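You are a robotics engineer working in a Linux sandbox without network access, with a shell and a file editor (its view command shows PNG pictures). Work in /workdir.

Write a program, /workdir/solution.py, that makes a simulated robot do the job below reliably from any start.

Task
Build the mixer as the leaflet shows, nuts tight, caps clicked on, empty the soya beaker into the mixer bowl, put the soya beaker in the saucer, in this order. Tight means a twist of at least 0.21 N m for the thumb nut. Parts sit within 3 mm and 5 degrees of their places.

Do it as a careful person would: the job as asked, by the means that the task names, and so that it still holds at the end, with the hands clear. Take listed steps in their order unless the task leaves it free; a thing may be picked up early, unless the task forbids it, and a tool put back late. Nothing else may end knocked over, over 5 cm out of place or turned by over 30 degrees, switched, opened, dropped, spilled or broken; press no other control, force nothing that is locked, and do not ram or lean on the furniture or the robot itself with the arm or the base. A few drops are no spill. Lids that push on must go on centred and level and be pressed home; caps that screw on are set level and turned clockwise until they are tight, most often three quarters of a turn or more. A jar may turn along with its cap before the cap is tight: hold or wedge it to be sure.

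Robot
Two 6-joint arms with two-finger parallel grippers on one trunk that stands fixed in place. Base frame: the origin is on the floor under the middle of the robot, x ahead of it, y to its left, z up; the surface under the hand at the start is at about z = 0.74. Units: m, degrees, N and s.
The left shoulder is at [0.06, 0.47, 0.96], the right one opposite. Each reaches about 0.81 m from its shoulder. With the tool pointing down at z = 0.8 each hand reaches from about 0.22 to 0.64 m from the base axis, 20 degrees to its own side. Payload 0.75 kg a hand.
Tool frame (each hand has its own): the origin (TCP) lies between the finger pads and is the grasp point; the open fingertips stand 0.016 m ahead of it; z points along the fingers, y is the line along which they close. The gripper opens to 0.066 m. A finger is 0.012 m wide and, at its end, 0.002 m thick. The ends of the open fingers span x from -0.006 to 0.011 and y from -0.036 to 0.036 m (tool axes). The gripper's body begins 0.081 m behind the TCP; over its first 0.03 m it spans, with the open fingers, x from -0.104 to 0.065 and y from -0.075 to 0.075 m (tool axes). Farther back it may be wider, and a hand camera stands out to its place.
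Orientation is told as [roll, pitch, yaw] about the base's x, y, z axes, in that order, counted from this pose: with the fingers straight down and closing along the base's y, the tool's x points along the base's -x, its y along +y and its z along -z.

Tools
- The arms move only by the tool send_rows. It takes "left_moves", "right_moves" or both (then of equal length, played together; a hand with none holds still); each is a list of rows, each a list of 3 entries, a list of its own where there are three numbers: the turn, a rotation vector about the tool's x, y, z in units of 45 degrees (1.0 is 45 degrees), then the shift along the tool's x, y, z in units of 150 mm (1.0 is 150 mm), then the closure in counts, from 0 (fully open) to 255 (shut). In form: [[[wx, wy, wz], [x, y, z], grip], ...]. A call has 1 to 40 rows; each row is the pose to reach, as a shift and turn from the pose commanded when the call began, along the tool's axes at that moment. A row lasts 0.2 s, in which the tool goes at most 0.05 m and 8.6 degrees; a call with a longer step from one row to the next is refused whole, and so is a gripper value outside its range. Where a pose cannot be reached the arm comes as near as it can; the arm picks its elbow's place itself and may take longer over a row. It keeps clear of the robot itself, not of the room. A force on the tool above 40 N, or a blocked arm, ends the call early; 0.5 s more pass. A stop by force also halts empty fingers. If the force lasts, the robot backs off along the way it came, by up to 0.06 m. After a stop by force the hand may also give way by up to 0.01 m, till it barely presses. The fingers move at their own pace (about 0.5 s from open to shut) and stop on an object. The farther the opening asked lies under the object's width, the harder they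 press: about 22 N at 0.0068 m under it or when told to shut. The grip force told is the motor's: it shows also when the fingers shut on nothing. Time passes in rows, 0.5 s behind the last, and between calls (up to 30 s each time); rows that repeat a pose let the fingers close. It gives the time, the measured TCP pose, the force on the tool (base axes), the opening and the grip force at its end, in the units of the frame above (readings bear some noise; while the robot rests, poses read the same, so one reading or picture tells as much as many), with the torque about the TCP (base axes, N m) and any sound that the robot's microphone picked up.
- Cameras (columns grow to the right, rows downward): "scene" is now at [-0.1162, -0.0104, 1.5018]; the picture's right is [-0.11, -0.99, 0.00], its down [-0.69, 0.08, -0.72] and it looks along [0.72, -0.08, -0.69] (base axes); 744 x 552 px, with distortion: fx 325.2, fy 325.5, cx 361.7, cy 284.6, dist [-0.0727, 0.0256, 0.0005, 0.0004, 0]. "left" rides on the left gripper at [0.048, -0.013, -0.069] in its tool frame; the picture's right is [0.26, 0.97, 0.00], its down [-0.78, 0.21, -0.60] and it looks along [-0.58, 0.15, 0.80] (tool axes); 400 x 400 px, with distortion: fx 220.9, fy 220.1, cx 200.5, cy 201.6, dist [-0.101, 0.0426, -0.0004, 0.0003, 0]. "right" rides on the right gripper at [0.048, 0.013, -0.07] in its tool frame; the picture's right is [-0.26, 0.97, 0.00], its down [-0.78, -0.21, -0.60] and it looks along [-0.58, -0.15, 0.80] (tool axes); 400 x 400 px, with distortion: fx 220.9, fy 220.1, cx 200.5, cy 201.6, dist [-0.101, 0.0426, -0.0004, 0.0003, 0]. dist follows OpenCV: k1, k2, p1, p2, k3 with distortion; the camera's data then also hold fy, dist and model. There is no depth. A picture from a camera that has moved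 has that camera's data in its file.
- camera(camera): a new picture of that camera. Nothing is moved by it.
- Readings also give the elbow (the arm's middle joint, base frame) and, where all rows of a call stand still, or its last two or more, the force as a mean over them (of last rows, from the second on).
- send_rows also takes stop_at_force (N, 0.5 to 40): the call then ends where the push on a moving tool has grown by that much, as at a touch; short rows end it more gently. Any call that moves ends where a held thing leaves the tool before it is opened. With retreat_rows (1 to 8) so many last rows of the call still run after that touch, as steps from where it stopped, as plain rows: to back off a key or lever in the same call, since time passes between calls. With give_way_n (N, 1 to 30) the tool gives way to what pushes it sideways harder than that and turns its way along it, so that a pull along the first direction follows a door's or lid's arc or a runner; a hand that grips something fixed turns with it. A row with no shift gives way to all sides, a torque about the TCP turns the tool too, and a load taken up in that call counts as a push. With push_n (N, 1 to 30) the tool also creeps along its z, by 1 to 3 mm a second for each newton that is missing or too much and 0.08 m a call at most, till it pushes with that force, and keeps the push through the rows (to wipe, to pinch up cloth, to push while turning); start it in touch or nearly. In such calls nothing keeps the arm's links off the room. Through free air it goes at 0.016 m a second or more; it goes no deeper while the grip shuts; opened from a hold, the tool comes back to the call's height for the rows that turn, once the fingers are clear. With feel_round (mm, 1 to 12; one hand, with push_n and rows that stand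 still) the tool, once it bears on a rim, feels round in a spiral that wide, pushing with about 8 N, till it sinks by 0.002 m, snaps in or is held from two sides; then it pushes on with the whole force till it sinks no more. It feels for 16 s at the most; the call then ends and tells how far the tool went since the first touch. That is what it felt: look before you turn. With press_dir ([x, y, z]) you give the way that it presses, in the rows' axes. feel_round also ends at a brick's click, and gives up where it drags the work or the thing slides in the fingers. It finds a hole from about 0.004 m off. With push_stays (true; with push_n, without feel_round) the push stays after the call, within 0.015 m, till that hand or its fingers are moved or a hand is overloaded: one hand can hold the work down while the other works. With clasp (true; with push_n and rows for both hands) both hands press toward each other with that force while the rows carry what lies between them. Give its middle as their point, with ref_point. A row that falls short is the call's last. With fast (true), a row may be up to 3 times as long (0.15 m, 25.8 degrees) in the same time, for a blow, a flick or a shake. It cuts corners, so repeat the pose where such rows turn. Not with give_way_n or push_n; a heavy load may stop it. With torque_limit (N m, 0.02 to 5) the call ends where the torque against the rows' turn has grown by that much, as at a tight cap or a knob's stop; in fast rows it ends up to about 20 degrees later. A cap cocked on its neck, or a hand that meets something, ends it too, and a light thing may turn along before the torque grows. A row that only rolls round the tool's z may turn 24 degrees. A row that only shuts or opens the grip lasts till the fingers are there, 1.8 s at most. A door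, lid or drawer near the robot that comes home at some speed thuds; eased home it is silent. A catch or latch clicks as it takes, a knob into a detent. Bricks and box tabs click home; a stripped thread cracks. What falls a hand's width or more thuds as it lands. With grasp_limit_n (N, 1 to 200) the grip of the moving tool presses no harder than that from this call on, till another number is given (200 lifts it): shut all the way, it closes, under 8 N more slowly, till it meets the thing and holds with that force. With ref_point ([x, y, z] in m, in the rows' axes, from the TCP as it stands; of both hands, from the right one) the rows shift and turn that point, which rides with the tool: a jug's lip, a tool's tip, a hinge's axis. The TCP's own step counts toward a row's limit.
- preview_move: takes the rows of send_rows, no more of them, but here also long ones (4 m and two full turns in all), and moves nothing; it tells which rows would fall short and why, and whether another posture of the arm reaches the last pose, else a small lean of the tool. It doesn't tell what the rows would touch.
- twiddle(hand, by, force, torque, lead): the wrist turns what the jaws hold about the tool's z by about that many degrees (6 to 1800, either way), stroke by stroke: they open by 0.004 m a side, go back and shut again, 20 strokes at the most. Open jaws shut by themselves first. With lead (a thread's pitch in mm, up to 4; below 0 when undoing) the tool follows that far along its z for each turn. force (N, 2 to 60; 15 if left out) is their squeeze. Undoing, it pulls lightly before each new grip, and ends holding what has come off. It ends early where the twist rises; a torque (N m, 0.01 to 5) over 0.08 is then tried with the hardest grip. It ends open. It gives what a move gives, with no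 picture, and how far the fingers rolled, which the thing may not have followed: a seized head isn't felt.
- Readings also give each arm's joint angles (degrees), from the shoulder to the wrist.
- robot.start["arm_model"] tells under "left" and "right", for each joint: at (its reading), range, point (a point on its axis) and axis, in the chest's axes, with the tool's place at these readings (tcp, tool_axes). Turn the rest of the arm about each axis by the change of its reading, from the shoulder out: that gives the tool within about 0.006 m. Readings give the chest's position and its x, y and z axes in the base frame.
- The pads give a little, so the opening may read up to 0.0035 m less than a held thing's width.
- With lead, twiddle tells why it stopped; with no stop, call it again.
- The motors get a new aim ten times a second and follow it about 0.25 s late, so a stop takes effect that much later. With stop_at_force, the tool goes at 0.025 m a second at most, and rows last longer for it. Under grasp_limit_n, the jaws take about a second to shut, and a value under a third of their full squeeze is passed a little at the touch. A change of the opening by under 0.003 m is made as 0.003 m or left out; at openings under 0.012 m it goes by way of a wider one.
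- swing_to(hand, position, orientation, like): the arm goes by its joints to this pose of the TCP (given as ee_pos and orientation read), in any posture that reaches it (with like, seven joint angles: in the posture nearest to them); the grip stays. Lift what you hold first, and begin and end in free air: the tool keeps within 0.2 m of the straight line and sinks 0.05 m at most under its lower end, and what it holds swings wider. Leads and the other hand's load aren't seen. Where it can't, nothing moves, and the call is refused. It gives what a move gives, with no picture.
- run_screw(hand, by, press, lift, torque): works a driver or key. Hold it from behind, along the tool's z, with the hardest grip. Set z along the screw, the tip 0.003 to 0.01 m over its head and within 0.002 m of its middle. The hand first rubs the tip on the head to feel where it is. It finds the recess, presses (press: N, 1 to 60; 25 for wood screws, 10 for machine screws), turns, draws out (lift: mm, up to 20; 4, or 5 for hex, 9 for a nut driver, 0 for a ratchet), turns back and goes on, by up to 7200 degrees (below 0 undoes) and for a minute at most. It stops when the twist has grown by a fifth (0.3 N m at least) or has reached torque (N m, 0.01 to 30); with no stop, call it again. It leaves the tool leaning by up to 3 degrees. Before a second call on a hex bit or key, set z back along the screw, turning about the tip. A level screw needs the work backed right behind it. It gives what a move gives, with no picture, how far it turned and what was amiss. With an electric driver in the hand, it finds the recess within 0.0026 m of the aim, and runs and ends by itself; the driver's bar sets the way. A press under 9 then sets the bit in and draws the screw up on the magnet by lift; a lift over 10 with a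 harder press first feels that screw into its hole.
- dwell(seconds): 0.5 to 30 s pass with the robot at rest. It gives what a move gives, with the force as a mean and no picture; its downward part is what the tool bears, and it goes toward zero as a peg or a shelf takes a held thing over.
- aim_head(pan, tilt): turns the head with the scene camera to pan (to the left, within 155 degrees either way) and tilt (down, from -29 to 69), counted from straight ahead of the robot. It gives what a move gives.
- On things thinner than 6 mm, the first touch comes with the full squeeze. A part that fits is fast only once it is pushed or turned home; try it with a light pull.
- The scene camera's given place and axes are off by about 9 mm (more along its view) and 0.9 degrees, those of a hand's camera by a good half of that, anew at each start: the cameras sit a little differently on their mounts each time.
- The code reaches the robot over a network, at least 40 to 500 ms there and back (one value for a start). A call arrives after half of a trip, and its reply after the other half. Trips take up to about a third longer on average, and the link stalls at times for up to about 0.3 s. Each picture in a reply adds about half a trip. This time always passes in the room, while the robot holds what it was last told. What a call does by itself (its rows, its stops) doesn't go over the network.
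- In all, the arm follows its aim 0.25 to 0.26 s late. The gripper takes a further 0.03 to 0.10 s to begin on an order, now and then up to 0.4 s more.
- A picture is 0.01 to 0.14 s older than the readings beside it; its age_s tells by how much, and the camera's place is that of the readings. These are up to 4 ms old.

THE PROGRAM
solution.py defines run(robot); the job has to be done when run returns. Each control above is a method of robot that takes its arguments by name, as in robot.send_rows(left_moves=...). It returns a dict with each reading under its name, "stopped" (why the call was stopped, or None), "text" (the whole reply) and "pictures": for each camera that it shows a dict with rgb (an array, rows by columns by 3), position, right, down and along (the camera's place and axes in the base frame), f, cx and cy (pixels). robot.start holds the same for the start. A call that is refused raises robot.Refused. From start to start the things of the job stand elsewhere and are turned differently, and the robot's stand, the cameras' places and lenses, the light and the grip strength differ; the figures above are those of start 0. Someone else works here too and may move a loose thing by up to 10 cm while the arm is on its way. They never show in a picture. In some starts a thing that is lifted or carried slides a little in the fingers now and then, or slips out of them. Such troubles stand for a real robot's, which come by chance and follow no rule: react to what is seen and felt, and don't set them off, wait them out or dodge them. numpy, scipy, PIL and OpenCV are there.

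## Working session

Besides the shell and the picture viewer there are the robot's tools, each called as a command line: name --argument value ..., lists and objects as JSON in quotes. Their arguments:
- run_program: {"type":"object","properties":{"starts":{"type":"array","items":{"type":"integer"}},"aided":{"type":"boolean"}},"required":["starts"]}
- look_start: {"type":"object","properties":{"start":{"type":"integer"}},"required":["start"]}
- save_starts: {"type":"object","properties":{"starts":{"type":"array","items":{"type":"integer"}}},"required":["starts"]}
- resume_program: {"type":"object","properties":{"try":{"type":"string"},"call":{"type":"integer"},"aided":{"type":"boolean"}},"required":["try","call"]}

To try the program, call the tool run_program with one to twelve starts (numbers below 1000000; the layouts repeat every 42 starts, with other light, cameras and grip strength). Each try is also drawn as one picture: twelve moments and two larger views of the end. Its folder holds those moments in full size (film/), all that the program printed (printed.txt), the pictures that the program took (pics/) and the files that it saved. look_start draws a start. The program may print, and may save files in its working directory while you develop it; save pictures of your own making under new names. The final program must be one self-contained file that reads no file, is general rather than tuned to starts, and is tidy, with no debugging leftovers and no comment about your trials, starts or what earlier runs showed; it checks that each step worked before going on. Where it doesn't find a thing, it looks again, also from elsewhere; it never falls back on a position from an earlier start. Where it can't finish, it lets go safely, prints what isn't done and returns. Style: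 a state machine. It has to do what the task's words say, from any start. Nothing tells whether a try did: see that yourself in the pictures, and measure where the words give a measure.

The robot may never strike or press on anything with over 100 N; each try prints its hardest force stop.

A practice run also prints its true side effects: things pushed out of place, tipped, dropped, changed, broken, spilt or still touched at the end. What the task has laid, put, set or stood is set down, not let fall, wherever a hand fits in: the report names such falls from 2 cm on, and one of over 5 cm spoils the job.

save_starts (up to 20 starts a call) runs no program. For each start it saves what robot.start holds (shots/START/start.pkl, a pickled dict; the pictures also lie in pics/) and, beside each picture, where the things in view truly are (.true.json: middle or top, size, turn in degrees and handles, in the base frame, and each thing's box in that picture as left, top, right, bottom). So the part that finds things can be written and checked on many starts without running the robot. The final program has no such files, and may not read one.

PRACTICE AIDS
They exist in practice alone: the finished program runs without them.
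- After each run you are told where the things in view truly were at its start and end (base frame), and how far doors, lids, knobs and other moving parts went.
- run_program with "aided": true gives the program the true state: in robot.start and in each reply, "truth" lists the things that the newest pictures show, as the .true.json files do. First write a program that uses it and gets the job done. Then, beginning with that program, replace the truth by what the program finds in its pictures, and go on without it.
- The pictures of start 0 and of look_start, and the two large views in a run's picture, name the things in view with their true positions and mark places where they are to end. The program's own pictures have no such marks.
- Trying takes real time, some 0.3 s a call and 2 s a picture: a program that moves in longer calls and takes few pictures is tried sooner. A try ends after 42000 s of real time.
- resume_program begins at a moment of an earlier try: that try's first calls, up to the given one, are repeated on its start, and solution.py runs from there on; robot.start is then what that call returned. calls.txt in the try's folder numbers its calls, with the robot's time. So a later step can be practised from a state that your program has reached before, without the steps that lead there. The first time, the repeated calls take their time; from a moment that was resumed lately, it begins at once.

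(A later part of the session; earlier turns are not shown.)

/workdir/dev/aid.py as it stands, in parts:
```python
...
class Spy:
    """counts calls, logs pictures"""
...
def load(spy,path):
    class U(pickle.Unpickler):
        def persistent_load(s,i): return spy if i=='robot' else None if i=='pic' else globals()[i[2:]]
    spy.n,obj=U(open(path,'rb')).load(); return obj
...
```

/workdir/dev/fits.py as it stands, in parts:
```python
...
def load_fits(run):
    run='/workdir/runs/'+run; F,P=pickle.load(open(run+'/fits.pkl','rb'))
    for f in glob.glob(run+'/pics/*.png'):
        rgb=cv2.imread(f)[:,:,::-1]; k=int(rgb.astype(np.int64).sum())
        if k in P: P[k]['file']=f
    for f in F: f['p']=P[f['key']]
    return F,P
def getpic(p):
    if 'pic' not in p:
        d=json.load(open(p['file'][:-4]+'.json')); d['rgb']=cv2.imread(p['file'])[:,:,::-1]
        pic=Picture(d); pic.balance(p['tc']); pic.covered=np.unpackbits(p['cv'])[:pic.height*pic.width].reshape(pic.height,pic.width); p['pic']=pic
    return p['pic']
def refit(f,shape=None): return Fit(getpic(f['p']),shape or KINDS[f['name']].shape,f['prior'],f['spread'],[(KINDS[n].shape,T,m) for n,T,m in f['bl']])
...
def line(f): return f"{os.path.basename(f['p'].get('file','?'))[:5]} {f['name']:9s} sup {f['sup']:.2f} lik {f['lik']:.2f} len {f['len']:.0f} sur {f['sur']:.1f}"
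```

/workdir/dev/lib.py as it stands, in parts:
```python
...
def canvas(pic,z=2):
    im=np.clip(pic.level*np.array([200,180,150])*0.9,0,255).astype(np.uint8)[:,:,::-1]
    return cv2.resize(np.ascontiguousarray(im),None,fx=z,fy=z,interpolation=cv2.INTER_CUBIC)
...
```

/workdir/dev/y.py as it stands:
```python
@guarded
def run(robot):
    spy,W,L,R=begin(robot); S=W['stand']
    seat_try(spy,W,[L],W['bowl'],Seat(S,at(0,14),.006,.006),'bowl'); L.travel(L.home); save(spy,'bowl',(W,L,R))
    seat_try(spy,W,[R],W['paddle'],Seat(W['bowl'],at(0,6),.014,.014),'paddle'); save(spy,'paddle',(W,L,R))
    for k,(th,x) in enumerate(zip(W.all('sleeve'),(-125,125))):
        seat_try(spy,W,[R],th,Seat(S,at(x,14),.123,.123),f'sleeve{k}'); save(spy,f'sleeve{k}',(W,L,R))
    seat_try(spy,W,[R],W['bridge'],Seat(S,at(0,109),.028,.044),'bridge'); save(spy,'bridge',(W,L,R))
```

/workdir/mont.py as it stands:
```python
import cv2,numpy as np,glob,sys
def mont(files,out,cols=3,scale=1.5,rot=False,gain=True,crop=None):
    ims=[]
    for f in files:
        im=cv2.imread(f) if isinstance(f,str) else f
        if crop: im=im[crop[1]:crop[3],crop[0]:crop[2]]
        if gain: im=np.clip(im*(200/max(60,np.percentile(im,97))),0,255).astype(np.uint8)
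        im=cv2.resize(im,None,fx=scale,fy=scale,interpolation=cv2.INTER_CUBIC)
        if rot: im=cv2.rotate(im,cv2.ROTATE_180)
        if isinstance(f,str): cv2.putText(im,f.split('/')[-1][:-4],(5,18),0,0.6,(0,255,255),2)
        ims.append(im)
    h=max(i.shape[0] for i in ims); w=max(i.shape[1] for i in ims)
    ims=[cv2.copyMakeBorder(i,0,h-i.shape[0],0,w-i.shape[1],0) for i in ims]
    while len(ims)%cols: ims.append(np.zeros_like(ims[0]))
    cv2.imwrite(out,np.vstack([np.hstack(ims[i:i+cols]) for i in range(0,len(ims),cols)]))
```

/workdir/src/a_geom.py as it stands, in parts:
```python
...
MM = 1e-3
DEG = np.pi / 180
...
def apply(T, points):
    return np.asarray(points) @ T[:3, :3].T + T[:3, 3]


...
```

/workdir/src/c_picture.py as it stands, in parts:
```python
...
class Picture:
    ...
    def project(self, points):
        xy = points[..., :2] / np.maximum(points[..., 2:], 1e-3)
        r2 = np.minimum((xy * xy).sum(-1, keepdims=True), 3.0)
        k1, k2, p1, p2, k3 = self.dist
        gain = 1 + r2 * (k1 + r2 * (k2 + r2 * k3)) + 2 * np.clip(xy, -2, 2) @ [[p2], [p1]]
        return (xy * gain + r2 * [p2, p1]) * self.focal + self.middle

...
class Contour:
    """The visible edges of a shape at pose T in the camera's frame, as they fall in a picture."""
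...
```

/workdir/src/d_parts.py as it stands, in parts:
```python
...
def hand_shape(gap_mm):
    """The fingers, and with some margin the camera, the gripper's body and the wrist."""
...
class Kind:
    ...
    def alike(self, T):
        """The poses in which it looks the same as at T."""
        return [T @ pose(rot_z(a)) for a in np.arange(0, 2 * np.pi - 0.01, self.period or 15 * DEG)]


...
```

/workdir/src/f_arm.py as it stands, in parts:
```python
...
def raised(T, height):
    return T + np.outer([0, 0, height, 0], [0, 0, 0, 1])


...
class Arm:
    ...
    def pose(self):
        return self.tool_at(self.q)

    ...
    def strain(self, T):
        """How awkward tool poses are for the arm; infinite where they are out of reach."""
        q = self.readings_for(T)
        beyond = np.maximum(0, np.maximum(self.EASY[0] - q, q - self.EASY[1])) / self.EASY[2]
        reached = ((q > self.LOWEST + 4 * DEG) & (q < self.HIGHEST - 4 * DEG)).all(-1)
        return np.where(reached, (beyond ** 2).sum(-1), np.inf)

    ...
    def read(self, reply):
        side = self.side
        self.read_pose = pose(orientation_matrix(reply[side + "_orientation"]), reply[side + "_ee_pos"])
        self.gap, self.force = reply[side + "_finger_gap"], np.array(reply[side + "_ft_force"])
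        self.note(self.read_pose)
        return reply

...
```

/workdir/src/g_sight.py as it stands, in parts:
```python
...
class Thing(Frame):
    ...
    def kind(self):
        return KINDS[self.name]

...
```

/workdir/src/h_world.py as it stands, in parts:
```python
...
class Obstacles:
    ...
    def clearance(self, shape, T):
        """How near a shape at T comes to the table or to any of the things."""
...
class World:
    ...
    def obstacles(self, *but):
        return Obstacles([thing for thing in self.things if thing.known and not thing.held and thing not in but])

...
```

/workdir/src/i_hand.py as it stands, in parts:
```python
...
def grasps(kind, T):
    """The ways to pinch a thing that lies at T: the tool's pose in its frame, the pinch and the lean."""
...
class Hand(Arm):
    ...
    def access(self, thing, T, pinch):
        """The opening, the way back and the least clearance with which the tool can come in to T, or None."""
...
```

View /workdir/v/a.png

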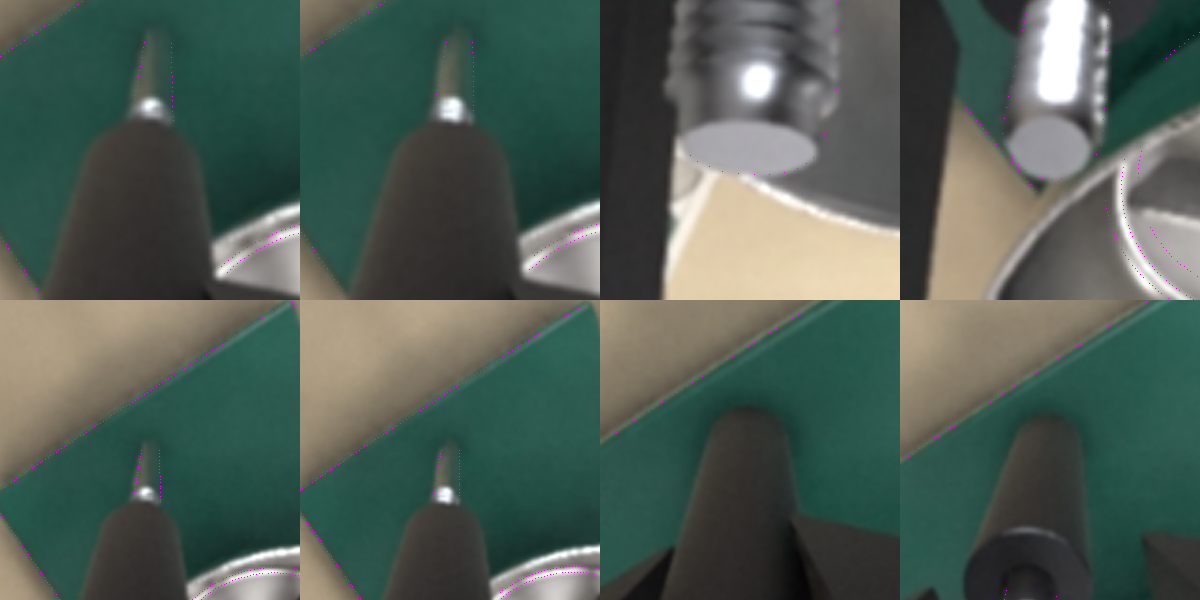

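```bash
cd /workdir; cat > t27.py <<'EOF'
exec(open('dev/fits.py').read())
F,P=load_fits('029_start1')
st=[f for f in F if f['name']=='bowl']
for f in st: 
    T=f['p']['cam']@f['pose']; print(line(f),f['p']['side'],np.round(T[:3,3]*1e3,1),np.round(T[:2,2]/DEG,2))
ims=[]
for k in sys.argv[1:]:
    f=[f for f in st if line(f).startswith(k)][0]
    pic=getpic(f['p']); fit=refit(f); T=fit.pose
    for r in (110,28):
        p=pic.project(apply(T,[0,0,.01])); s=380/(2*r); o=p-r
        im=cv2.warpAffine(canvas(pic,1),np.array([[s,0,-s*o[0]],[0,s,-s*o[1]]]),(380,380),flags=cv2.INTER_CUBIC)
        for u,v in np.round((Contour(pic,fit.shape,T,fit.blockers,300 if r>50 else 2000).pixels-o)*s).astype(int):
            if 0<=u<380 and 0<=v<380: im[v:v+2,u:u+2]=(255,0,255)
        ims.append(im)
if ims: cv2.imwrite('v/a.png',np.vstack([np.hstack(ims[0::2]),np.hstack(ims[1::2])]))
EOF
python t27.py 065 084 173| head -24
```

```text
023_l bowl      sup 0.90 lik 0.38 len 791 sur 2.4 left [590.5 251.1 749.5] [-3.39  0.61]
026_l bowl      sup 0.89 lik 0.43 len 799 sur 1.7 left [573.7 257.4 740.2] [0.04 0.21]
032_r bowl      sup 0.81 lik 0.31 len 503 sur 3.9 right [576.9 256.9 739. ] [0.28 0.11]
038_l bowl      sup 0.77 lik 0.48 len 1096 sur 2.5 left [573.5 260.4 739.3] [ 0.13 -0.3 ]
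041_l bowl      sup 0.74 lik 0.45 len 1173 sur 0.8 left [574.8 259.4 739.7] [ 0.09 -0.09]
050_l bowl      sup 0.41 lik 0.43 len 970 sur 2.3 left [572.7 256.9 766.8] [1.64 0.2 ]
053_l bowl      sup 0.75 lik 0.42 len 972 sur 3.6 left [432.3 -46.2 774.4] [ 1.5  -1.37]
055_l bowl      sup 0.78 lik 0.41 len 973 sur 1.0 left [439.9 -47.1 762.7] [ 0.02 -0.3 ]
061_l bowl      sup 0.74 lik 0.38 len 927 sur 2.6 left [440.  -43.5 753.8] [-0.81 -1.13]
065_l bowl      sup 0.84 lik 0.44 len 1143 sur 1.5 left [440.  -44.4 753.8] [-0.07  0.03]
074_r bowl      sup 0.73 lik 0.31 len 368 sur 4.0 right [441.2 -44.7 751.7] [ 0.36 -0.47]
084_r bowl      sup 0.84 lik 0.56 len 1205 sur 2.5 right [440.3 -44.  751.8] [ 0.01 -0.58]
086_r bowl      sup 0.84 lik 0.56 len 1249 sur 0.9 right [440.4 -45.7 750.8] [ 0.27 -0.36]
095_r bowl      sup 0.85 lik 0.56 len 1233 sur 1.0 right [440.3 -45.  751.4] [ 0.27 -0.48]
109_r bowl      sup 0.83 lik 0.54 len 1236 sur 0.3 right [441.  -45.4 751.4] [ 0.32 -0.3 ]
121_r bowl      sup 0.80 lik 0.55 len 1223 sur 0.9 right [440.2 -45.  751.3] [ 0.35 -0.32]
132_r bowl      sup 0.84 lik 0.56 len 1236 sur 0.6 right [440.8 -45.3 751.6] [ 0.25 -0.47]
145_r bowl      sup 0.84 lik 0.55 len 1235 sur 0.3 right [440.8 -45.2 751.5] [ 0.32 -0.46]
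160_r bowl      sup 0.84 lik 0.56 len 1234 sur 0.8 right [440.5 -45.3 751.7] [ 0.24 -0.53]
170_r bowl      sup 0.75 lik 0.49 len 1186 sur 1.7 right [441.2 -44.4 752.1] [ 0.07 -0.73]
173_r bowl      sup 0.84 lik 0.53 len 1249 sur 2.0 right [440.6 -44.3 750.8] [ 0.04 -0.29]
239_r bowl      sup 0.96 lik 0.46 len 383 sur 1.5 right [442.2 -44.1 750.7] [-0.28 -0.1 ]
241_r bowl      sup 0.96 lik 0.48 len 414 sur 2.1 right [439.8 -44.6 750.1] [-0.33 -0.04]
247_r bowl      sup 0.97 lik 0.46 len 407 sur 0.7 right [441.1 -44.3 750.8] [-0.39 -0.09]
```

View /workdir/v/a.png

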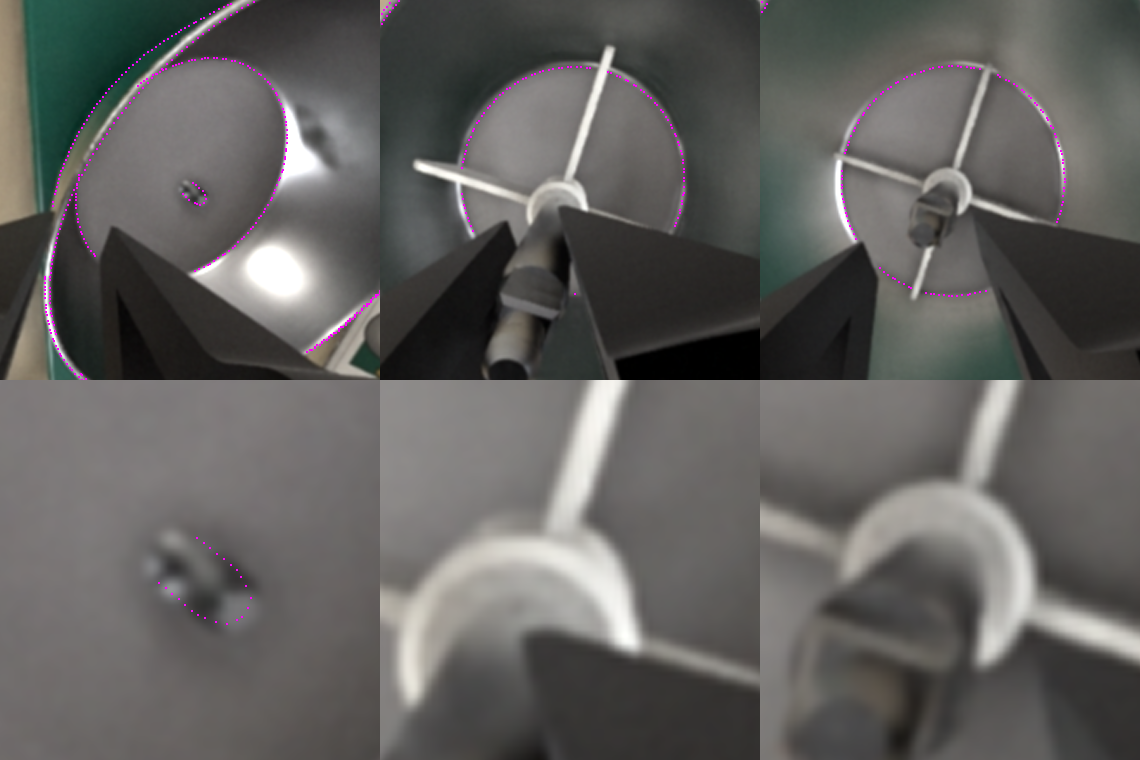

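```bash
cd /workdir; cat > dev/ck.py <<'EOF'
exec(open('/workdir/dev/lib.py').read())
exec(open('/workdir/dev/aid.py').read())
class FakeRobot:
    start=pickle.load(open('/workdir/shots/1/start.pkl','rb')); Refused=Exception
def ck(run,name): return load(Spy(FakeRobot),f'/workdir/runs/{run}/ck_{name}.pkl')
at=lambda x,z:pose(p=[x*MM,0,z*MM])
EOF
cat > t28.py <<'EOF'
exec(open('dev/ck.py').read())
S=pickle.load(open('runs/029_start1/servo.pkl','rb'))
for e in S:
    if e['stopped']: print(e['q0']/DEG,'->',e['path'][-1]/DEG,'end',e['q1']/DEG,len(e['path']),'min',e['path'].min(0)/DEG,'max',e['path'].max(0)/DEG)
W,L,R=ck('029_start1','sleeve1'); th=W['bridge']; St=W['stand']
tg=th.kind.alike(St.pose@at(0,109)); around=W.obstacles(th)
for g,p,lean in grasps(th.kind,th.pose):
    if abs(p.closing[0])>.1: continue
    a=R.access(th,th.pose@g,p)
    print(np.round(p.closing,1),lean,R.strain(th.pose@g).round(1),a,[ (R.strain(t@g).round(1),R.strain(raised(t@g,.064)).round(1),round(around.clearance(hand_shape(50),t@g)*1e3,1)) for t in tg])
EOF
python t28.py 2>&1 | sed 's/np.float64//g'
```

```text
[ 68.33  21.32 121.17 -54.63  62.77 -40.36] -> [ 66.26  22.86 122.09 -57.06  59.81 -39.04] end [ 68.36  21.38 121.23 -54.94  62.77 -39.98] 2 min [ 66.26  22.07 121.65 -57.06  59.81 -39.72] max [ 67.3   22.86 122.09 -55.82  61.28 -39.04]
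[ 68.36  21.38 121.23 -54.94  62.77 -39.98] -> [ 66.18  23.31 121.23 -55.94  60.8  -39.98] end [ 67.88  21.63 121.21 -55.19  62.77 -40.1 ] 1 min [ 66.18  23.31 121.23 -55.94  60.8  -39.98] max [ 66.18  23.31 121.23 -55.94  60.8  -39.98]
[ 68.22  21.11 121.16 -53.88  62.32 -41.53] -> [ 66.29  22.87 122.08 -57.08  59.83 -39.02] end [ 67.58  21.58 121.15 -54.72  61.68 -40.98] 2 min [ 66.29  21.97 121.65 -57.08  59.83 -40.3 ] max [ 67.26  22.87 122.08 -55.45  61.05 -39.02]
[ 67.58  21.58 121.15 -54.72  61.68 -40.98] -> [ 66.3   22.82 122.14 -57.    59.78 -39.09] end [ 67.56  21.6  121.16 -54.75  61.64 -40.95] 1 min [ 66.3   22.82 122.14 -57.    59.78 -39.09] max [ 66.3   22.82 122.14 -57.    59.78 -39.09]
[ 68.29  21.06 121.52 -54.72  61.89 -40.4 ] -> [ 66.29  22.89 122.05 -57.12  59.83 -38.99] end [ 67.82  21.13 121.83 -55.31  61.6  -39.96] 2 min [ 66.29  21.96 121.81 -57.12  59.83 -39.71] max [ 67.29  22.89 122.05 -55.9   60.84 -38.99]
[ 67.82  21.13 121.83 -55.31  61.6  -39.96] -> [ 66.27  23.02 121.83 -56.76  60.11 -39.28] end [ 67.36  21.24 121.95 -55.59  61.19 -40.04] 1 min [ 66.27  23.02 121.83 -56.76  60.11 -39.28] max [ 66.27  23.02 121.83 -56.76  60.11 -39.28]
[0. 1. 0.] 0 0.8 None [((0.6), (1.6), (17.0)), ((0.3), (1.6), (17.0))]
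[0. 1. 0.] -12 1.0 None [((inf), (inf), (16.6)), ((0.0), (0.0), (17.0))]
[0. 1. 0.] 12 0.8 None [((0.2), (0.3), (17.0)), ((inf), (inf), (16.6))]
[0. 1. 0.] -24 1.2 None [((inf), (inf), (16.6)), ((0.0), (0.0), (16.5))]
[0. 1. 0.] 24 inf None [((0.1), (0.1), (16.5)), ((inf), (inf), (16.6))]
[-0. -1.  0.] 0 0.0 None [((0.3), (1.6), (17.0)), ((0.6), (1.6), (17.0))]
[-0. -1.  0.] -12 0.3 None [((0.0), (0.0), (17.0)), ((inf), (inf), (16.6))]
[-0. -1.  0.] 12 0.0 None [((inf), (inf), (16.6)), ((0.2), (0.3), (17.0))]
[-0. -1.  0.] -24 inf None [((0.0), (0.0), (16.5)), ((inf), (inf), (16.6))]
[-0. -1.  0.] 24 0.1 None [((inf), (inf), (16.6)), ((0.1), (0.1), (16.5))]
```

```bash
cd /workdir && ls && wc -l src/* dev/aid.py dev/x6.py dev/y.py && cat src/a_geom.py src/b_shape.py src/d_parts.py
```

```text
dev
m.py
mont.py
pics
plot.py
reach.py
runs
shots
solution.py
src
start0
stats.py
t1.py
t10.py
t11.py
t12.py
t13.py
t14.py
t15.py
t16.py
t17.py
t18.py
t19.py
t2.py
t20.py
t21.py
t22.py
t23.py
t24.py
t25.py
t26.py
t27.py
t28.py
t3.py
t4.py
t5.py
t6.py
t7.py
t8.py
t9.py
tab.py
v
  111 src/a_geom.py
  175 src/b_shape.py
  231 src/c_picture.py
  166 src/d_parts.py
   86 src/e_estimator.py
  275 src/f_arm.py
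  144 src/g_sight.py
   46 src/h_world.py
  167 src/i_hand.py
   72 src/j_carry.py
   84 src/k_seat.py
   87 dev/aid.py
   37 dev/x6.py
    8 dev/y.py
 1689 total
import functools
import itertools
from collections import namedtuple

import cv2
import numpy as np
from scipy.spatial import ConvexHull
from scipy.spatial.transform import Rotation

# ---------------------------------------------------------------------------
# Geometry
# ---------------------------------------------------------------------------

MM = 1e-3
DEG = np.pi / 180
TABLE_Z = 0.74
UP = np.array([0.0, 0.0, 1.0])
TOOL_DOWN = np.diag([-1.0, 1.0, -1.0])


def unit(v):
    v = np.asarray(v, float)
    return v / np.maximum(np.linalg.norm(v, axis=-1, keepdims=True), 1e-12)


def norm(v):
    return float(np.linalg.norm(v))


def wrap(angle, period=2 * np.pi):
    return (angle + period / 2) % period - period / 2


def cross(a, b):
    a, b = np.asarray(a), np.asarray(b)
    return a[..., [1, 2, 0]] * b[..., [2, 0, 1]] - a[..., [2, 0, 1]] * b[..., [1, 2, 0]]


def skew(v):
    return np.array([[0, -v[2], v[1]], [v[2], 0, -v[0]], [-v[1], v[0], 0]])


def rot_x(a):
    c, s = np.cos(a), np.sin(a)
    return np.array([[1, 0, 0], [0, c, -s], [0, s, c]])


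def rot_y(a):
    c, s = np.cos(a), np.sin(a)
    return np.array([[c, 0, s], [0, 1, 0], [-s, 0, c]])


def rot_z(a):
    c, s = np.cos(a), np.sin(a)
    return np.array([[c, -s, 0], [s, c, 0], [0, 0, 1]])


def rot_exp(w):
    return cv2.Rodrigues(np.asarray(w, float))[0]


def rot_log(R):
    return Rotation.from_matrix(R).as_rotvec()


def rot_between(a, b):
    """The smallest rotation that takes direction a to direction b."""
    a, b = unit(a), unit(b)
    return rot_exp(unit(cross(a, b)) * np.arctan2(norm(cross(a, b)), a @ b))


def angle_between(a, b):
    return float(np.arccos(np.clip(unit(a) @ unit(b), -1, 1)))


def heading(v):
    return float(np.arctan2(v[1], v[0]))


def pose(R=None, p=(0, 0, 0)):
    T = np.eye(4)
    if R is not None:
        T[:3, :3] = R
    T[:3, 3] = p
    return T


def inv(T):
    return pose(T[:3, :3].T, -T[:3, :3].T @ T[:3, 3])


def apply(T, points):
    return np.asarray(points) @ T[:3, :3].T + T[:3, 3]


def nudged(T, d):
    """T shifted by d[:3] and turned by d[3:] about its own origin, in its parent's axes."""
    return pose(rot_exp(d[3:]) @ T[:3, :3], T[:3, 3] + d[:3])


def pose_gap(A, B):
    """The nudge that takes B to A."""
    return np.r_[A[:3, 3] - B[:3, 3], rot_log(A[:3, :3] @ B[:3, :3].T)]


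def twist_map(R, origin):
    """Maps a nudge about origin, told in the axes R, to a twist about the base origin."""
    A = np.zeros((6, 6))
    A[:3, :3] = A[3:, 3:] = R
    A[:3, 3:] = skew(origin) @ R
    return A


# ---------------------------------------------------------------------------
# Shapes: unions of convex solids, with the edges that a camera can see
# ---------------------------------------------------------------------------

class Shape:
    """A rigid shape, built in millimetres from convex polyhedra and turned pieces."""

    def __init__(self, step=1.0):
        self.step = step
        self.pieces = []
        self.markings = []
        self.cones = []
        self.solids = []
        self.corners = []
        self.faces = []

    def _edge(self, points, tangent, n1, n2, material, bevel, crease):
        count = len(points)
        spacing = norm(points[1] - points[0]) if count > 1 else self.step
        self.pieces.append(np.column_stack(
            [points * MM] + [np.broadcast_to(v, (count, 3)) for v in (tangent, n1, n2)] +
            [np.full(count, v) for v in (spacing * MM, bevel * MM, MATERIALS.index(material),
                                         crease, len(self.pieces))]))

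    def _solid(self, points, hollow=False):
        hull = ConvexHull(points * MM)
        self.faces += list(hull.points[hull.simplices[(hull.equations[:, 2] < 0.99) | (not hollow)]])
        planes = hull.equations[np.unique(np.round(hull.equations, 5) + 0.0, axis=0, return_index=True)[1]]
        self.solids.append((planes[np.argsort(-planes[:, 2])], hollow))
        self.corners.append(points * MM)

    def hull(self, points, material, bevel=0.0, creases=False):
        points = np.array(points, float)
        self._solid(points)
        hull = ConvexHull(points)
        for i, (face, neighbours) in enumerate(zip(hull.simplices, hull.neighbors)):
            for k, j in enumerate(neighbours):
                n1, n2 = hull.equations[i, :3], hull.equations[j, :3]
                if material and j > i and n1 @ n2 < 0.995:
                    a, b = points[np.delete(face, k)]
                    count = max(2, int(norm(b - a) / self.step))
                    along = (np.arange(count) + 0.5)[:, None] / count
                    self._edge(a + along * (b - a), unit(b - a), n1, n2, material, bevel, creases)
        return self

    def box(self, x, y, z, material, **style):
        return self.hull([(a, b, c) for a in x for b in y for c in z], material, **style)

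    def turned(self, profile, material, x=0.0, bevel=0.0, creases=(), solid=True, hollow=False):
        """profile: (radius, z) points from the underside outwards, up and inwards again."""
        profile = np.array(profile, float)
        centre = np.array([x, 0.0, 0.0])
        sides = unit(np.diff(profile, axis=0)[:, ::-1] * [1, -1])
        for k in range(1, len(profile) - 1):
            r, z = profile[k]
            count = max(24, int(2 * np.pi * r / self.step))
            a = np.arange(count) * 2 * np.pi / count
            out = np.column_stack([np.cos(a), np.sin(a), 0 * a])
            n1, n2 = (out * s[0] + UP * s[1] for s in sides[k - 1:k + 1])
            self._edge(centre + out * r + UP * z, cross(UP, out), n1, n2, material, bevel, k in creases)
            if not solid:
                self.markings.append(len(self.pieces) - 1)
        for (low, high), side in zip(zip(profile, profile[1:]), sides):
            if side[0] > 0.3:
                self.cones.append((centre * MM, low * MM, high * MM, side, MATERIALS.index(material)))
        if solid:
            a = np.arange(16) * np.pi / 8
            self._solid(np.vstack([centre + np.column_stack([r * np.cos(a), r * np.sin(a), z + 0 * a])
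                                   for r, z in profile if r > 0]), hollow)
        return self

    def disc(self, radius, low, high, material, chamfer=(0, 0), **style):
        """An upright cylinder; chamfer is how much narrower its top is, and from how far down."""
        top = [(radius, high - chamfer[1]), (radius - chamfer[0], high)] if chamfer[0] else [(radius, high)]
        return self.turned([(0, low), (radius, low)] + top + [(0, high)], material, **style)

    def hole(self, radius, z, material, facing=1, x=0.0):
        """Marks the mouth of a round hole in a face that looks up (1) or down (-1)."""
        profile = [(radius + 3, z), (radius, z), (radius, z - 3 * facing)][::facing]
        return self.turned(profile, material, x=x, creases=(1,), solid=False)

    def square_hole(self, half, z, material):
        along = np.linspace(-0.8, 0.8, 10) * half
        for R in map(rot_z, np.arange(4) * np.pi / 2):
            points = np.column_stack([0 * along + half, along, 0 * along + z]) @ R.T
            self._edge(points, R[:, 1], UP, -R[:, 0], material, 0, True)
            self.markings.append(len(self.pieces) - 1)
        return self

    def finish(self):
        """Drops the edge samples that lie in the joints between solids."""
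        edges = np.vstack(self.pieces)
        keep = np.ones(len(edges), bool)
        for sign in (1, -1):
            probe = edges[:, :3] + sign * 0.4 * MM * (edges[:, 6:9] - edges[:, 9:12])
            for planes, hollow in self.solids:
                if not hollow:
                    keep &= (probe @ planes[:, :3].T + planes[:, 3]).max(1) > -0.1 * MM
        self.edges = edges[keep | np.isin(edges[:, 16], self.markings)]
        self.corners = np.vstack(self.corners)
        self.centre = (self.corners.min(0) + self.corners.max(0)) / 2
        self.radius = np.linalg.norm(self.corners - self.centre, axis=1).max()
        self.planes = np.vstack([planes for planes, _ in self.solids])
        self.first_planes = np.cumsum([0] + [len(planes) for planes, _ in self.solids[:-1]])
        return self

    def cloud(self):
        """Points all over the surface."""
        spacing = np.clip(self.radius / 18, 2.5 * MM, 12 * MM)
        points = []
        for a, b, c in self.faces:
            count = int(max(norm(a - b), norm(b - c), norm(c - a)) / spacing * 1.5) + 1
            u, v = np.mgrid[0:count + 1, 0:count + 1].reshape(2, -1, 1) / count
            points.append((a + u * (b - a) + v * (c - a))[(u + v)[:, 0] < 1.001])
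        points = np.vstack([self.corners] + points)
        return points[np.unique(np.round(points / spacing / [1, 1, 0.7]), axis=0, return_index=True)[1]]

    def distance(self, points, most):
        """A lower bound of how near the points (in its own frame) come, up to most."""
        near = ((points > self.corners.min(0) - most) & (points < self.corners.max(0) + most)).all(1)
        if not near.any():
            return most
        beyond = points[near] @ self.planes[:, :3].T + self.planes[:, 3]
        return min(most, np.maximum.reduceat(beyond, self.first_planes, axis=1).min())

    def outline(self, eye):
        """Edge samples that face the eye: point, tangent, outward, spacing, material, crease, id."""
        E = self.edges
        view = unit(eye - E[:, :3])
        f1, f2 = (view * E[:, 6:9]).sum(1), (view * E[:, 9:12]).sum(1)
        rim = f1 * f2 < 0
        crease = (np.minimum(f1, f2) > 0.2) & (E[:, 15] > 0)
        E, view, crease = E[rim | crease], view[rim | crease], crease[rim | crease]
        middle = E[:, 6:9] + E[:, 9:12]
        out = unit(cross(E[:, 3:6], view))
        out *= np.sign((out * middle).sum(1, keepdims=True))
        inset = middle / (1.05 + (E[:, 6:9] * E[:, 9:12]).sum(1, keepdims=True))
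        points = E[:, :3] + E[:, 13:14] * (np.where(crease[:, None], unit(middle), out) - inset)
        rows = [np.column_stack([points, E[:, 3:6], out, E[:, 12], E[:, 14], crease, E[:, 16]])]
        for k, (centre, low, high, side, material) in enumerate(self.cones):
            d = eye - centre
            cosine = (side @ low - side[1] * d[2]) / (side[0] * max(np.hypot(d[0], d[1]), 1e-6))
            if abs(cosine) < 0.99:
                count = max(1, int(norm(high - low) / (self.step * MM)))
                r, z = (low + (np.arange(count) + 0.5)[:, None] / count * (high - low)).T
                for a in heading(d) + np.arccos(cosine) * np.array([1, -1]):
                    radial = np.array([np.cos(a), np.sin(a), 0])
                    fixed = np.r_[UP * side[0] - radial * side[1], radial * side[0] + UP * side[1],
                                  norm(high - low) / count, material, 0, -1 - k]
                    rows.append(np.column_stack([centre + np.outer(r, radial) + np.outer(z, UP),
                                                 np.tile(fixed, (count, 1))]))
        return np.vstack(rows)

    def hides(self, eye, points, margin):
        """Which points the shape, grown by margin, hides from the eye (all in its own frame)."""
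        hidden = np.zeros(len(points), bool)
        ray = points - eye
        t = np.clip(ray @ (self.centre - eye) / (ray * ray).sum(1), 0, 1)
        near = np.linalg.norm(eye + t[:, None] * ray - self.centre, axis=1) < self.radius + abs(margin)
        if not near.any():
            return hidden
        for planes, hollow in self.solids:
            start = planes[:, :3] @ eye + planes[:, 3] - margin
            rate = ray[near] @ planes[:, :3].T
            t = -start / np.where(np.abs(rate) < 1e-12, 1e-12, rate)
            entry = np.where(rate < 0, t, -np.inf)
            leave = np.where(rate >= 0, t, np.inf).min(1)
            hit = np.maximum(entry.max(1), 0) < np.minimum(leave, 1)
            if hollow:
                hit &= ~((leave > 1) & ((entry.argmax(1) == 0) | (entry.max(1) < 0)))
            hidden[near] |= hit
        return hidden
# ---------------------------------------------------------------------------
# The shapes of the hand and of the things of the job (millimetres)
# ---------------------------------------------------------------------------

POST_X, POST_TOP, PLATE_TOP, CRANK_PIN_X = 125, 137, 12, 70
QUARTERS = [rot_z(k * np.pi / 2) for k in range(4)]


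def add_fingers(shape, gap_mm):
    """Both fingers in the tool frame; only the edges near the tips are exact."""
    tip = [(9.0, 0, 16), (-0.9, 0, 16), (9.0, 1.7, 16), (-0.9, 1.7, 16)]
    waist = [(16.8, 4.9, -30), (-17.2, 4.5, -30), (18.1, 22.1, -30), (-13, 22.1, -30)]
    knuckle = [(x, y, z) for x, z in ((17.5, -34), (23, -39), (25, -47), (23, -56), (16, -66), (-8, -40))
               for y in (0.1 * (16 - z), 42)]
    root = [(x, y, z) for x, z in ((16, -28), (-16.5, -28), (-28, -56), (-28, -85), (16, -85))
            for y in (0.1 * (16 - z), 21)]
    for side in (1, -1):
        for points, material in ((tip + waist, "black"), (knuckle, None), (root, None)):
            shape.hull([(x, side * (y + gap_mm / 2), z) for x, y, z in points], material)
    return shape


def finger_shape(gap):
    return add_fingers(Shape(0.5), gap / MM).finish()


@functools.cache
def hand_shape(gap_mm):
    """The fingers, and with some margin the camera, the gripper's body and the wrist."""
    shape = add_fingers(Shape(8.0), gap_mm)
    shape.box((30, 72), (-40, 40), (-110, -60), None)
    shape.box((-108, 70), (-80, 80), (-135, -76), None)
    shape.box((-55, 55), (-55, 55), (-240, -130), None)
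    return shape.finish()


def stand_shape():
    shape = Shape(1.5).box((-145, 145), (-75, 75), (2.2, 12.5), "green", bevel=2.0)
    ring = [(62.7, 11.5), (62.7, 17.5), (58, 17.5), (53.5, 12.5), (0, 12.5)]
    shape.turned(ring, "green", creases=(1, 2, 3), solid=False)
    for x in (-POST_X, POST_X):
        shape.disc(3.9, PLATE_TOP, POST_TOP, "steel", chamfer=(1, 2), x=x)
    return shape.finish()


def bowl_shape():
    wall = [(0, 0), (55.5, 0), (69, 18), (77.7, 36), (83.2, 54), (88, 72.5), (0, 72.5)]
    shape = Shape(1.5).turned(wall, "steel", creases=(5,), hollow=True).hole(86.4, 72.5, "steel")
    shape.turned([(66, 16), (58.5, 6), (0, 6)], "steel", creases=(1,), solid=False)
    return shape.turned([(3.6, 6), (3.6, 16), (2.6, 20), (0, 20)], "steel", solid=False).finish()


def paddle_shape():
    shape = Shape(0.8).disc(11, 0, 30.5, "white", chamfer=(1, 1))
    blade = np.array([(x, y, z) for y in (-1.45, 1.45) for x, z in ((5, 1), (49, 1), (57, 23.7), (5, 23.7))])
    for R in QUARTERS:
        shape.hull(blade @ R.T, "white")
    shape.disc(6, 30, 106, "steel", chamfer=(1, 1))
    shape.box((-4.1, 4.1), (-4.1, 4.1), (105.5, 122), "steel", creases=True)
    return shape.disc(3.3, 121.5, 133, "steel", chamfer=(1, 2)).finish()


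def sleeve_shape():
    return Shape(1.0).disc(9.8, 0, 95, "black").hole(4.4, 95, "black").hole(4.4, 0, "black", -1).finish()


def bridge_shape():
    shape = Shape(1.0).box((-POST_X, POST_X), (-14, 14), (0, 10), "green")
    shape.disc(20.9, 0, 10, "green").hole(10.6, 10, "green")
    for x in (-POST_X, POST_X):
        shape.disc(14, 0, 10, "green", x=x).hole(4.5, 10, "green", x=x)
    return shape.finish()


def bush_shape():
    shape = Shape(0.7).disc(9.9, 0, 10.5, "white", bevel=1.0).disc(15, 10, 20, "white", bevel=0.7, creases=(2,))
    return shape.hole(6.4, 20, "white").hole(6.4, 0, "white", -1).finish()


def nut_shape():
    shape = Shape(0.7).disc(13.7, 0, 14, "brass", bevel=1.5)
    return shape.hole(4.1, 14, "brass").hole(4.1, 0, "brass", -1).finish()


def crank_shape():
    shape = Shape(0.8).box((-12, 12), (-12, 12), (0, 12), "steel", creases=True, bevel=0.3)
    shape.box((11, 79), (-7.8, 7.8), (0, 11.7), "steel", creases=True, bevel=1.0)
    shape.disc(3.7, 11.5, 34, "steel", chamfer=(1, 2.5), x=CRANK_PIN_X)
    return shape.square_hole(4.5, 12, "steel").finish()


def cap_shape(radius, height, material):
    return Shape(0.6).disc(radius, 0, height, material, chamfer=(2, 2)).hole(3.4, 0, material, -1).finish()


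def beaker_shape():
    return Shape(1.0).turned([(0, 0), (23.7, 0), (27.9, 85), (0, 85)], "orange", creases=(2,), hollow=True).finish()


def saucer_shape():
    a = np.linspace(0, np.pi / 2, 5)
    corner = np.vstack([np.column_stack([23.4 + r * np.cos(a), 23.4 + r * np.sin(a), z + 0 * a])
                        for r, z in ((21.3, 0), (24, 11.5))])
    return Shape(1.0).hull(np.vstack([corner @ R.T for R in QUARTERS]), "blue").finish()


def board_shape():
    return Shape(1.5).box((-105, 105), (-55, 55), (0.5, 8), "wood").finish()


def leaflet_shape():
    wedge = [(x, y, z) for x, z in ((-90, 0), (100, 0), (45, 266)) for y in (-200, 200)]
    return Shape(3.0).hull(wedge, "white").finish()


# ---------------------------------------------------------------------------
# What is known of each kind of thing
# ---------------------------------------------------------------------------

# A place to pinch: the point and the closing line on the thing, the width there, how far
# ahead of the TCP the point is to lie, and the leans of the tool about the closing line.
Pinch = namedtuple("Pinch", "point closing width depth leans")
ALL_ROUND = range(0, 360, 15)
ANY_LEAN = (0, -15, 15, -30, 30, -45, 45)


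def pinches(point, width, depth, headings=ALL_ROUND, leans=ANY_LEAN):
    return [Pinch(np.array(point) * MM, rot_z(h * DEG)[:, 0], width * MM, depth * MM, leans) for h in headings]


def rim_pinches():
    """One finger inside the bowl's slanting wall and one outside."""
    return [Pinch(R @ [83 * MM, 0, 57 * MM], R @ unit([18.5, 0, -5]) * side, 2 * MM, 6 * MM, (0, -20, 20))
            for R in (rot_z(h * DEG) for h in ALL_ROUND) for side in (1, -1)]


class Kind:
    """period: the turn about its z after which it looks the same (0 if it is round)."""

    def __init__(self, shape, material, period, pinches=(), topples=False):
        self.shape, self.material, self.period, self.pinches = shape, material, period * DEG, pinches
        self.rests = [np.eye(3)] + [rot_y(np.pi / 2), rot_y(np.pi)] * topples

    def alike(self, T):
        """The poses in which it looks the same as at T."""
        return [T @ pose(rot_z(a)) for a in np.arange(0, 2 * np.pi - 0.01, self.period or 15 * DEG)]


KINDS = {
    "stand": Kind(stand_shape(), "green", 180),
    "board": Kind(board_shape(), "wood", 180),
    "leaflet": Kind(leaflet_shape(), "white", 360),
    "saucer": Kind(saucer_shape(), "blue", 90),
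    "bowl": Kind(bowl_shape(), "steel", 0, rim_pinches()),
    "beaker": Kind(beaker_shape(), "orange", 0, pinches((0, 0, 68), 54.5, 4)),
    "bridge": Kind(bridge_shape(), "green", 180,
                   pinches((0, 0, 5), 42, 13, (90, 270, 75, 105, 255, 285, 62, 118, 242, 298), (0, -12, 12, -24, 24))),
    "sleeve": Kind(sleeve_shape(), "black", 0, pinches((0, 0, 78), 19.6, 2) + pinches((0, 0, 62), 19.6, 2), True),
    "paddle": Kind(paddle_shape(), "white", 90, pinches((0, 0, 96), 12, 2)),
    "crank": Kind(crank_shape(), "steel", 360,
                  pinches((0, 0, 7), 24, 12, (90, 270)) + pinches((24, 0, 7), 15.6, 12, (90, 270))),
    "bush": Kind(bush_shape(), "white", 0, pinches((0, 0, 15.5), 30, 12), True),
    "nut": Kind(nut_shape(), "brass", 0, pinches((0, 0, 7), 27.5, 12) + pinches((0, 0, 9), 27.5, 12, leans=ANY_LEAN[3:]), True),
    "crank cap": Kind(cap_shape(10.6, 38, "red"), "red", 0, pinches((0, 0, 24), 21.2, 10), True),
    "shaft cap": Kind(cap_shape(9, 16, "black"), "black", 0, pinches((0, 0, 9), 18, 11), True),
}
```

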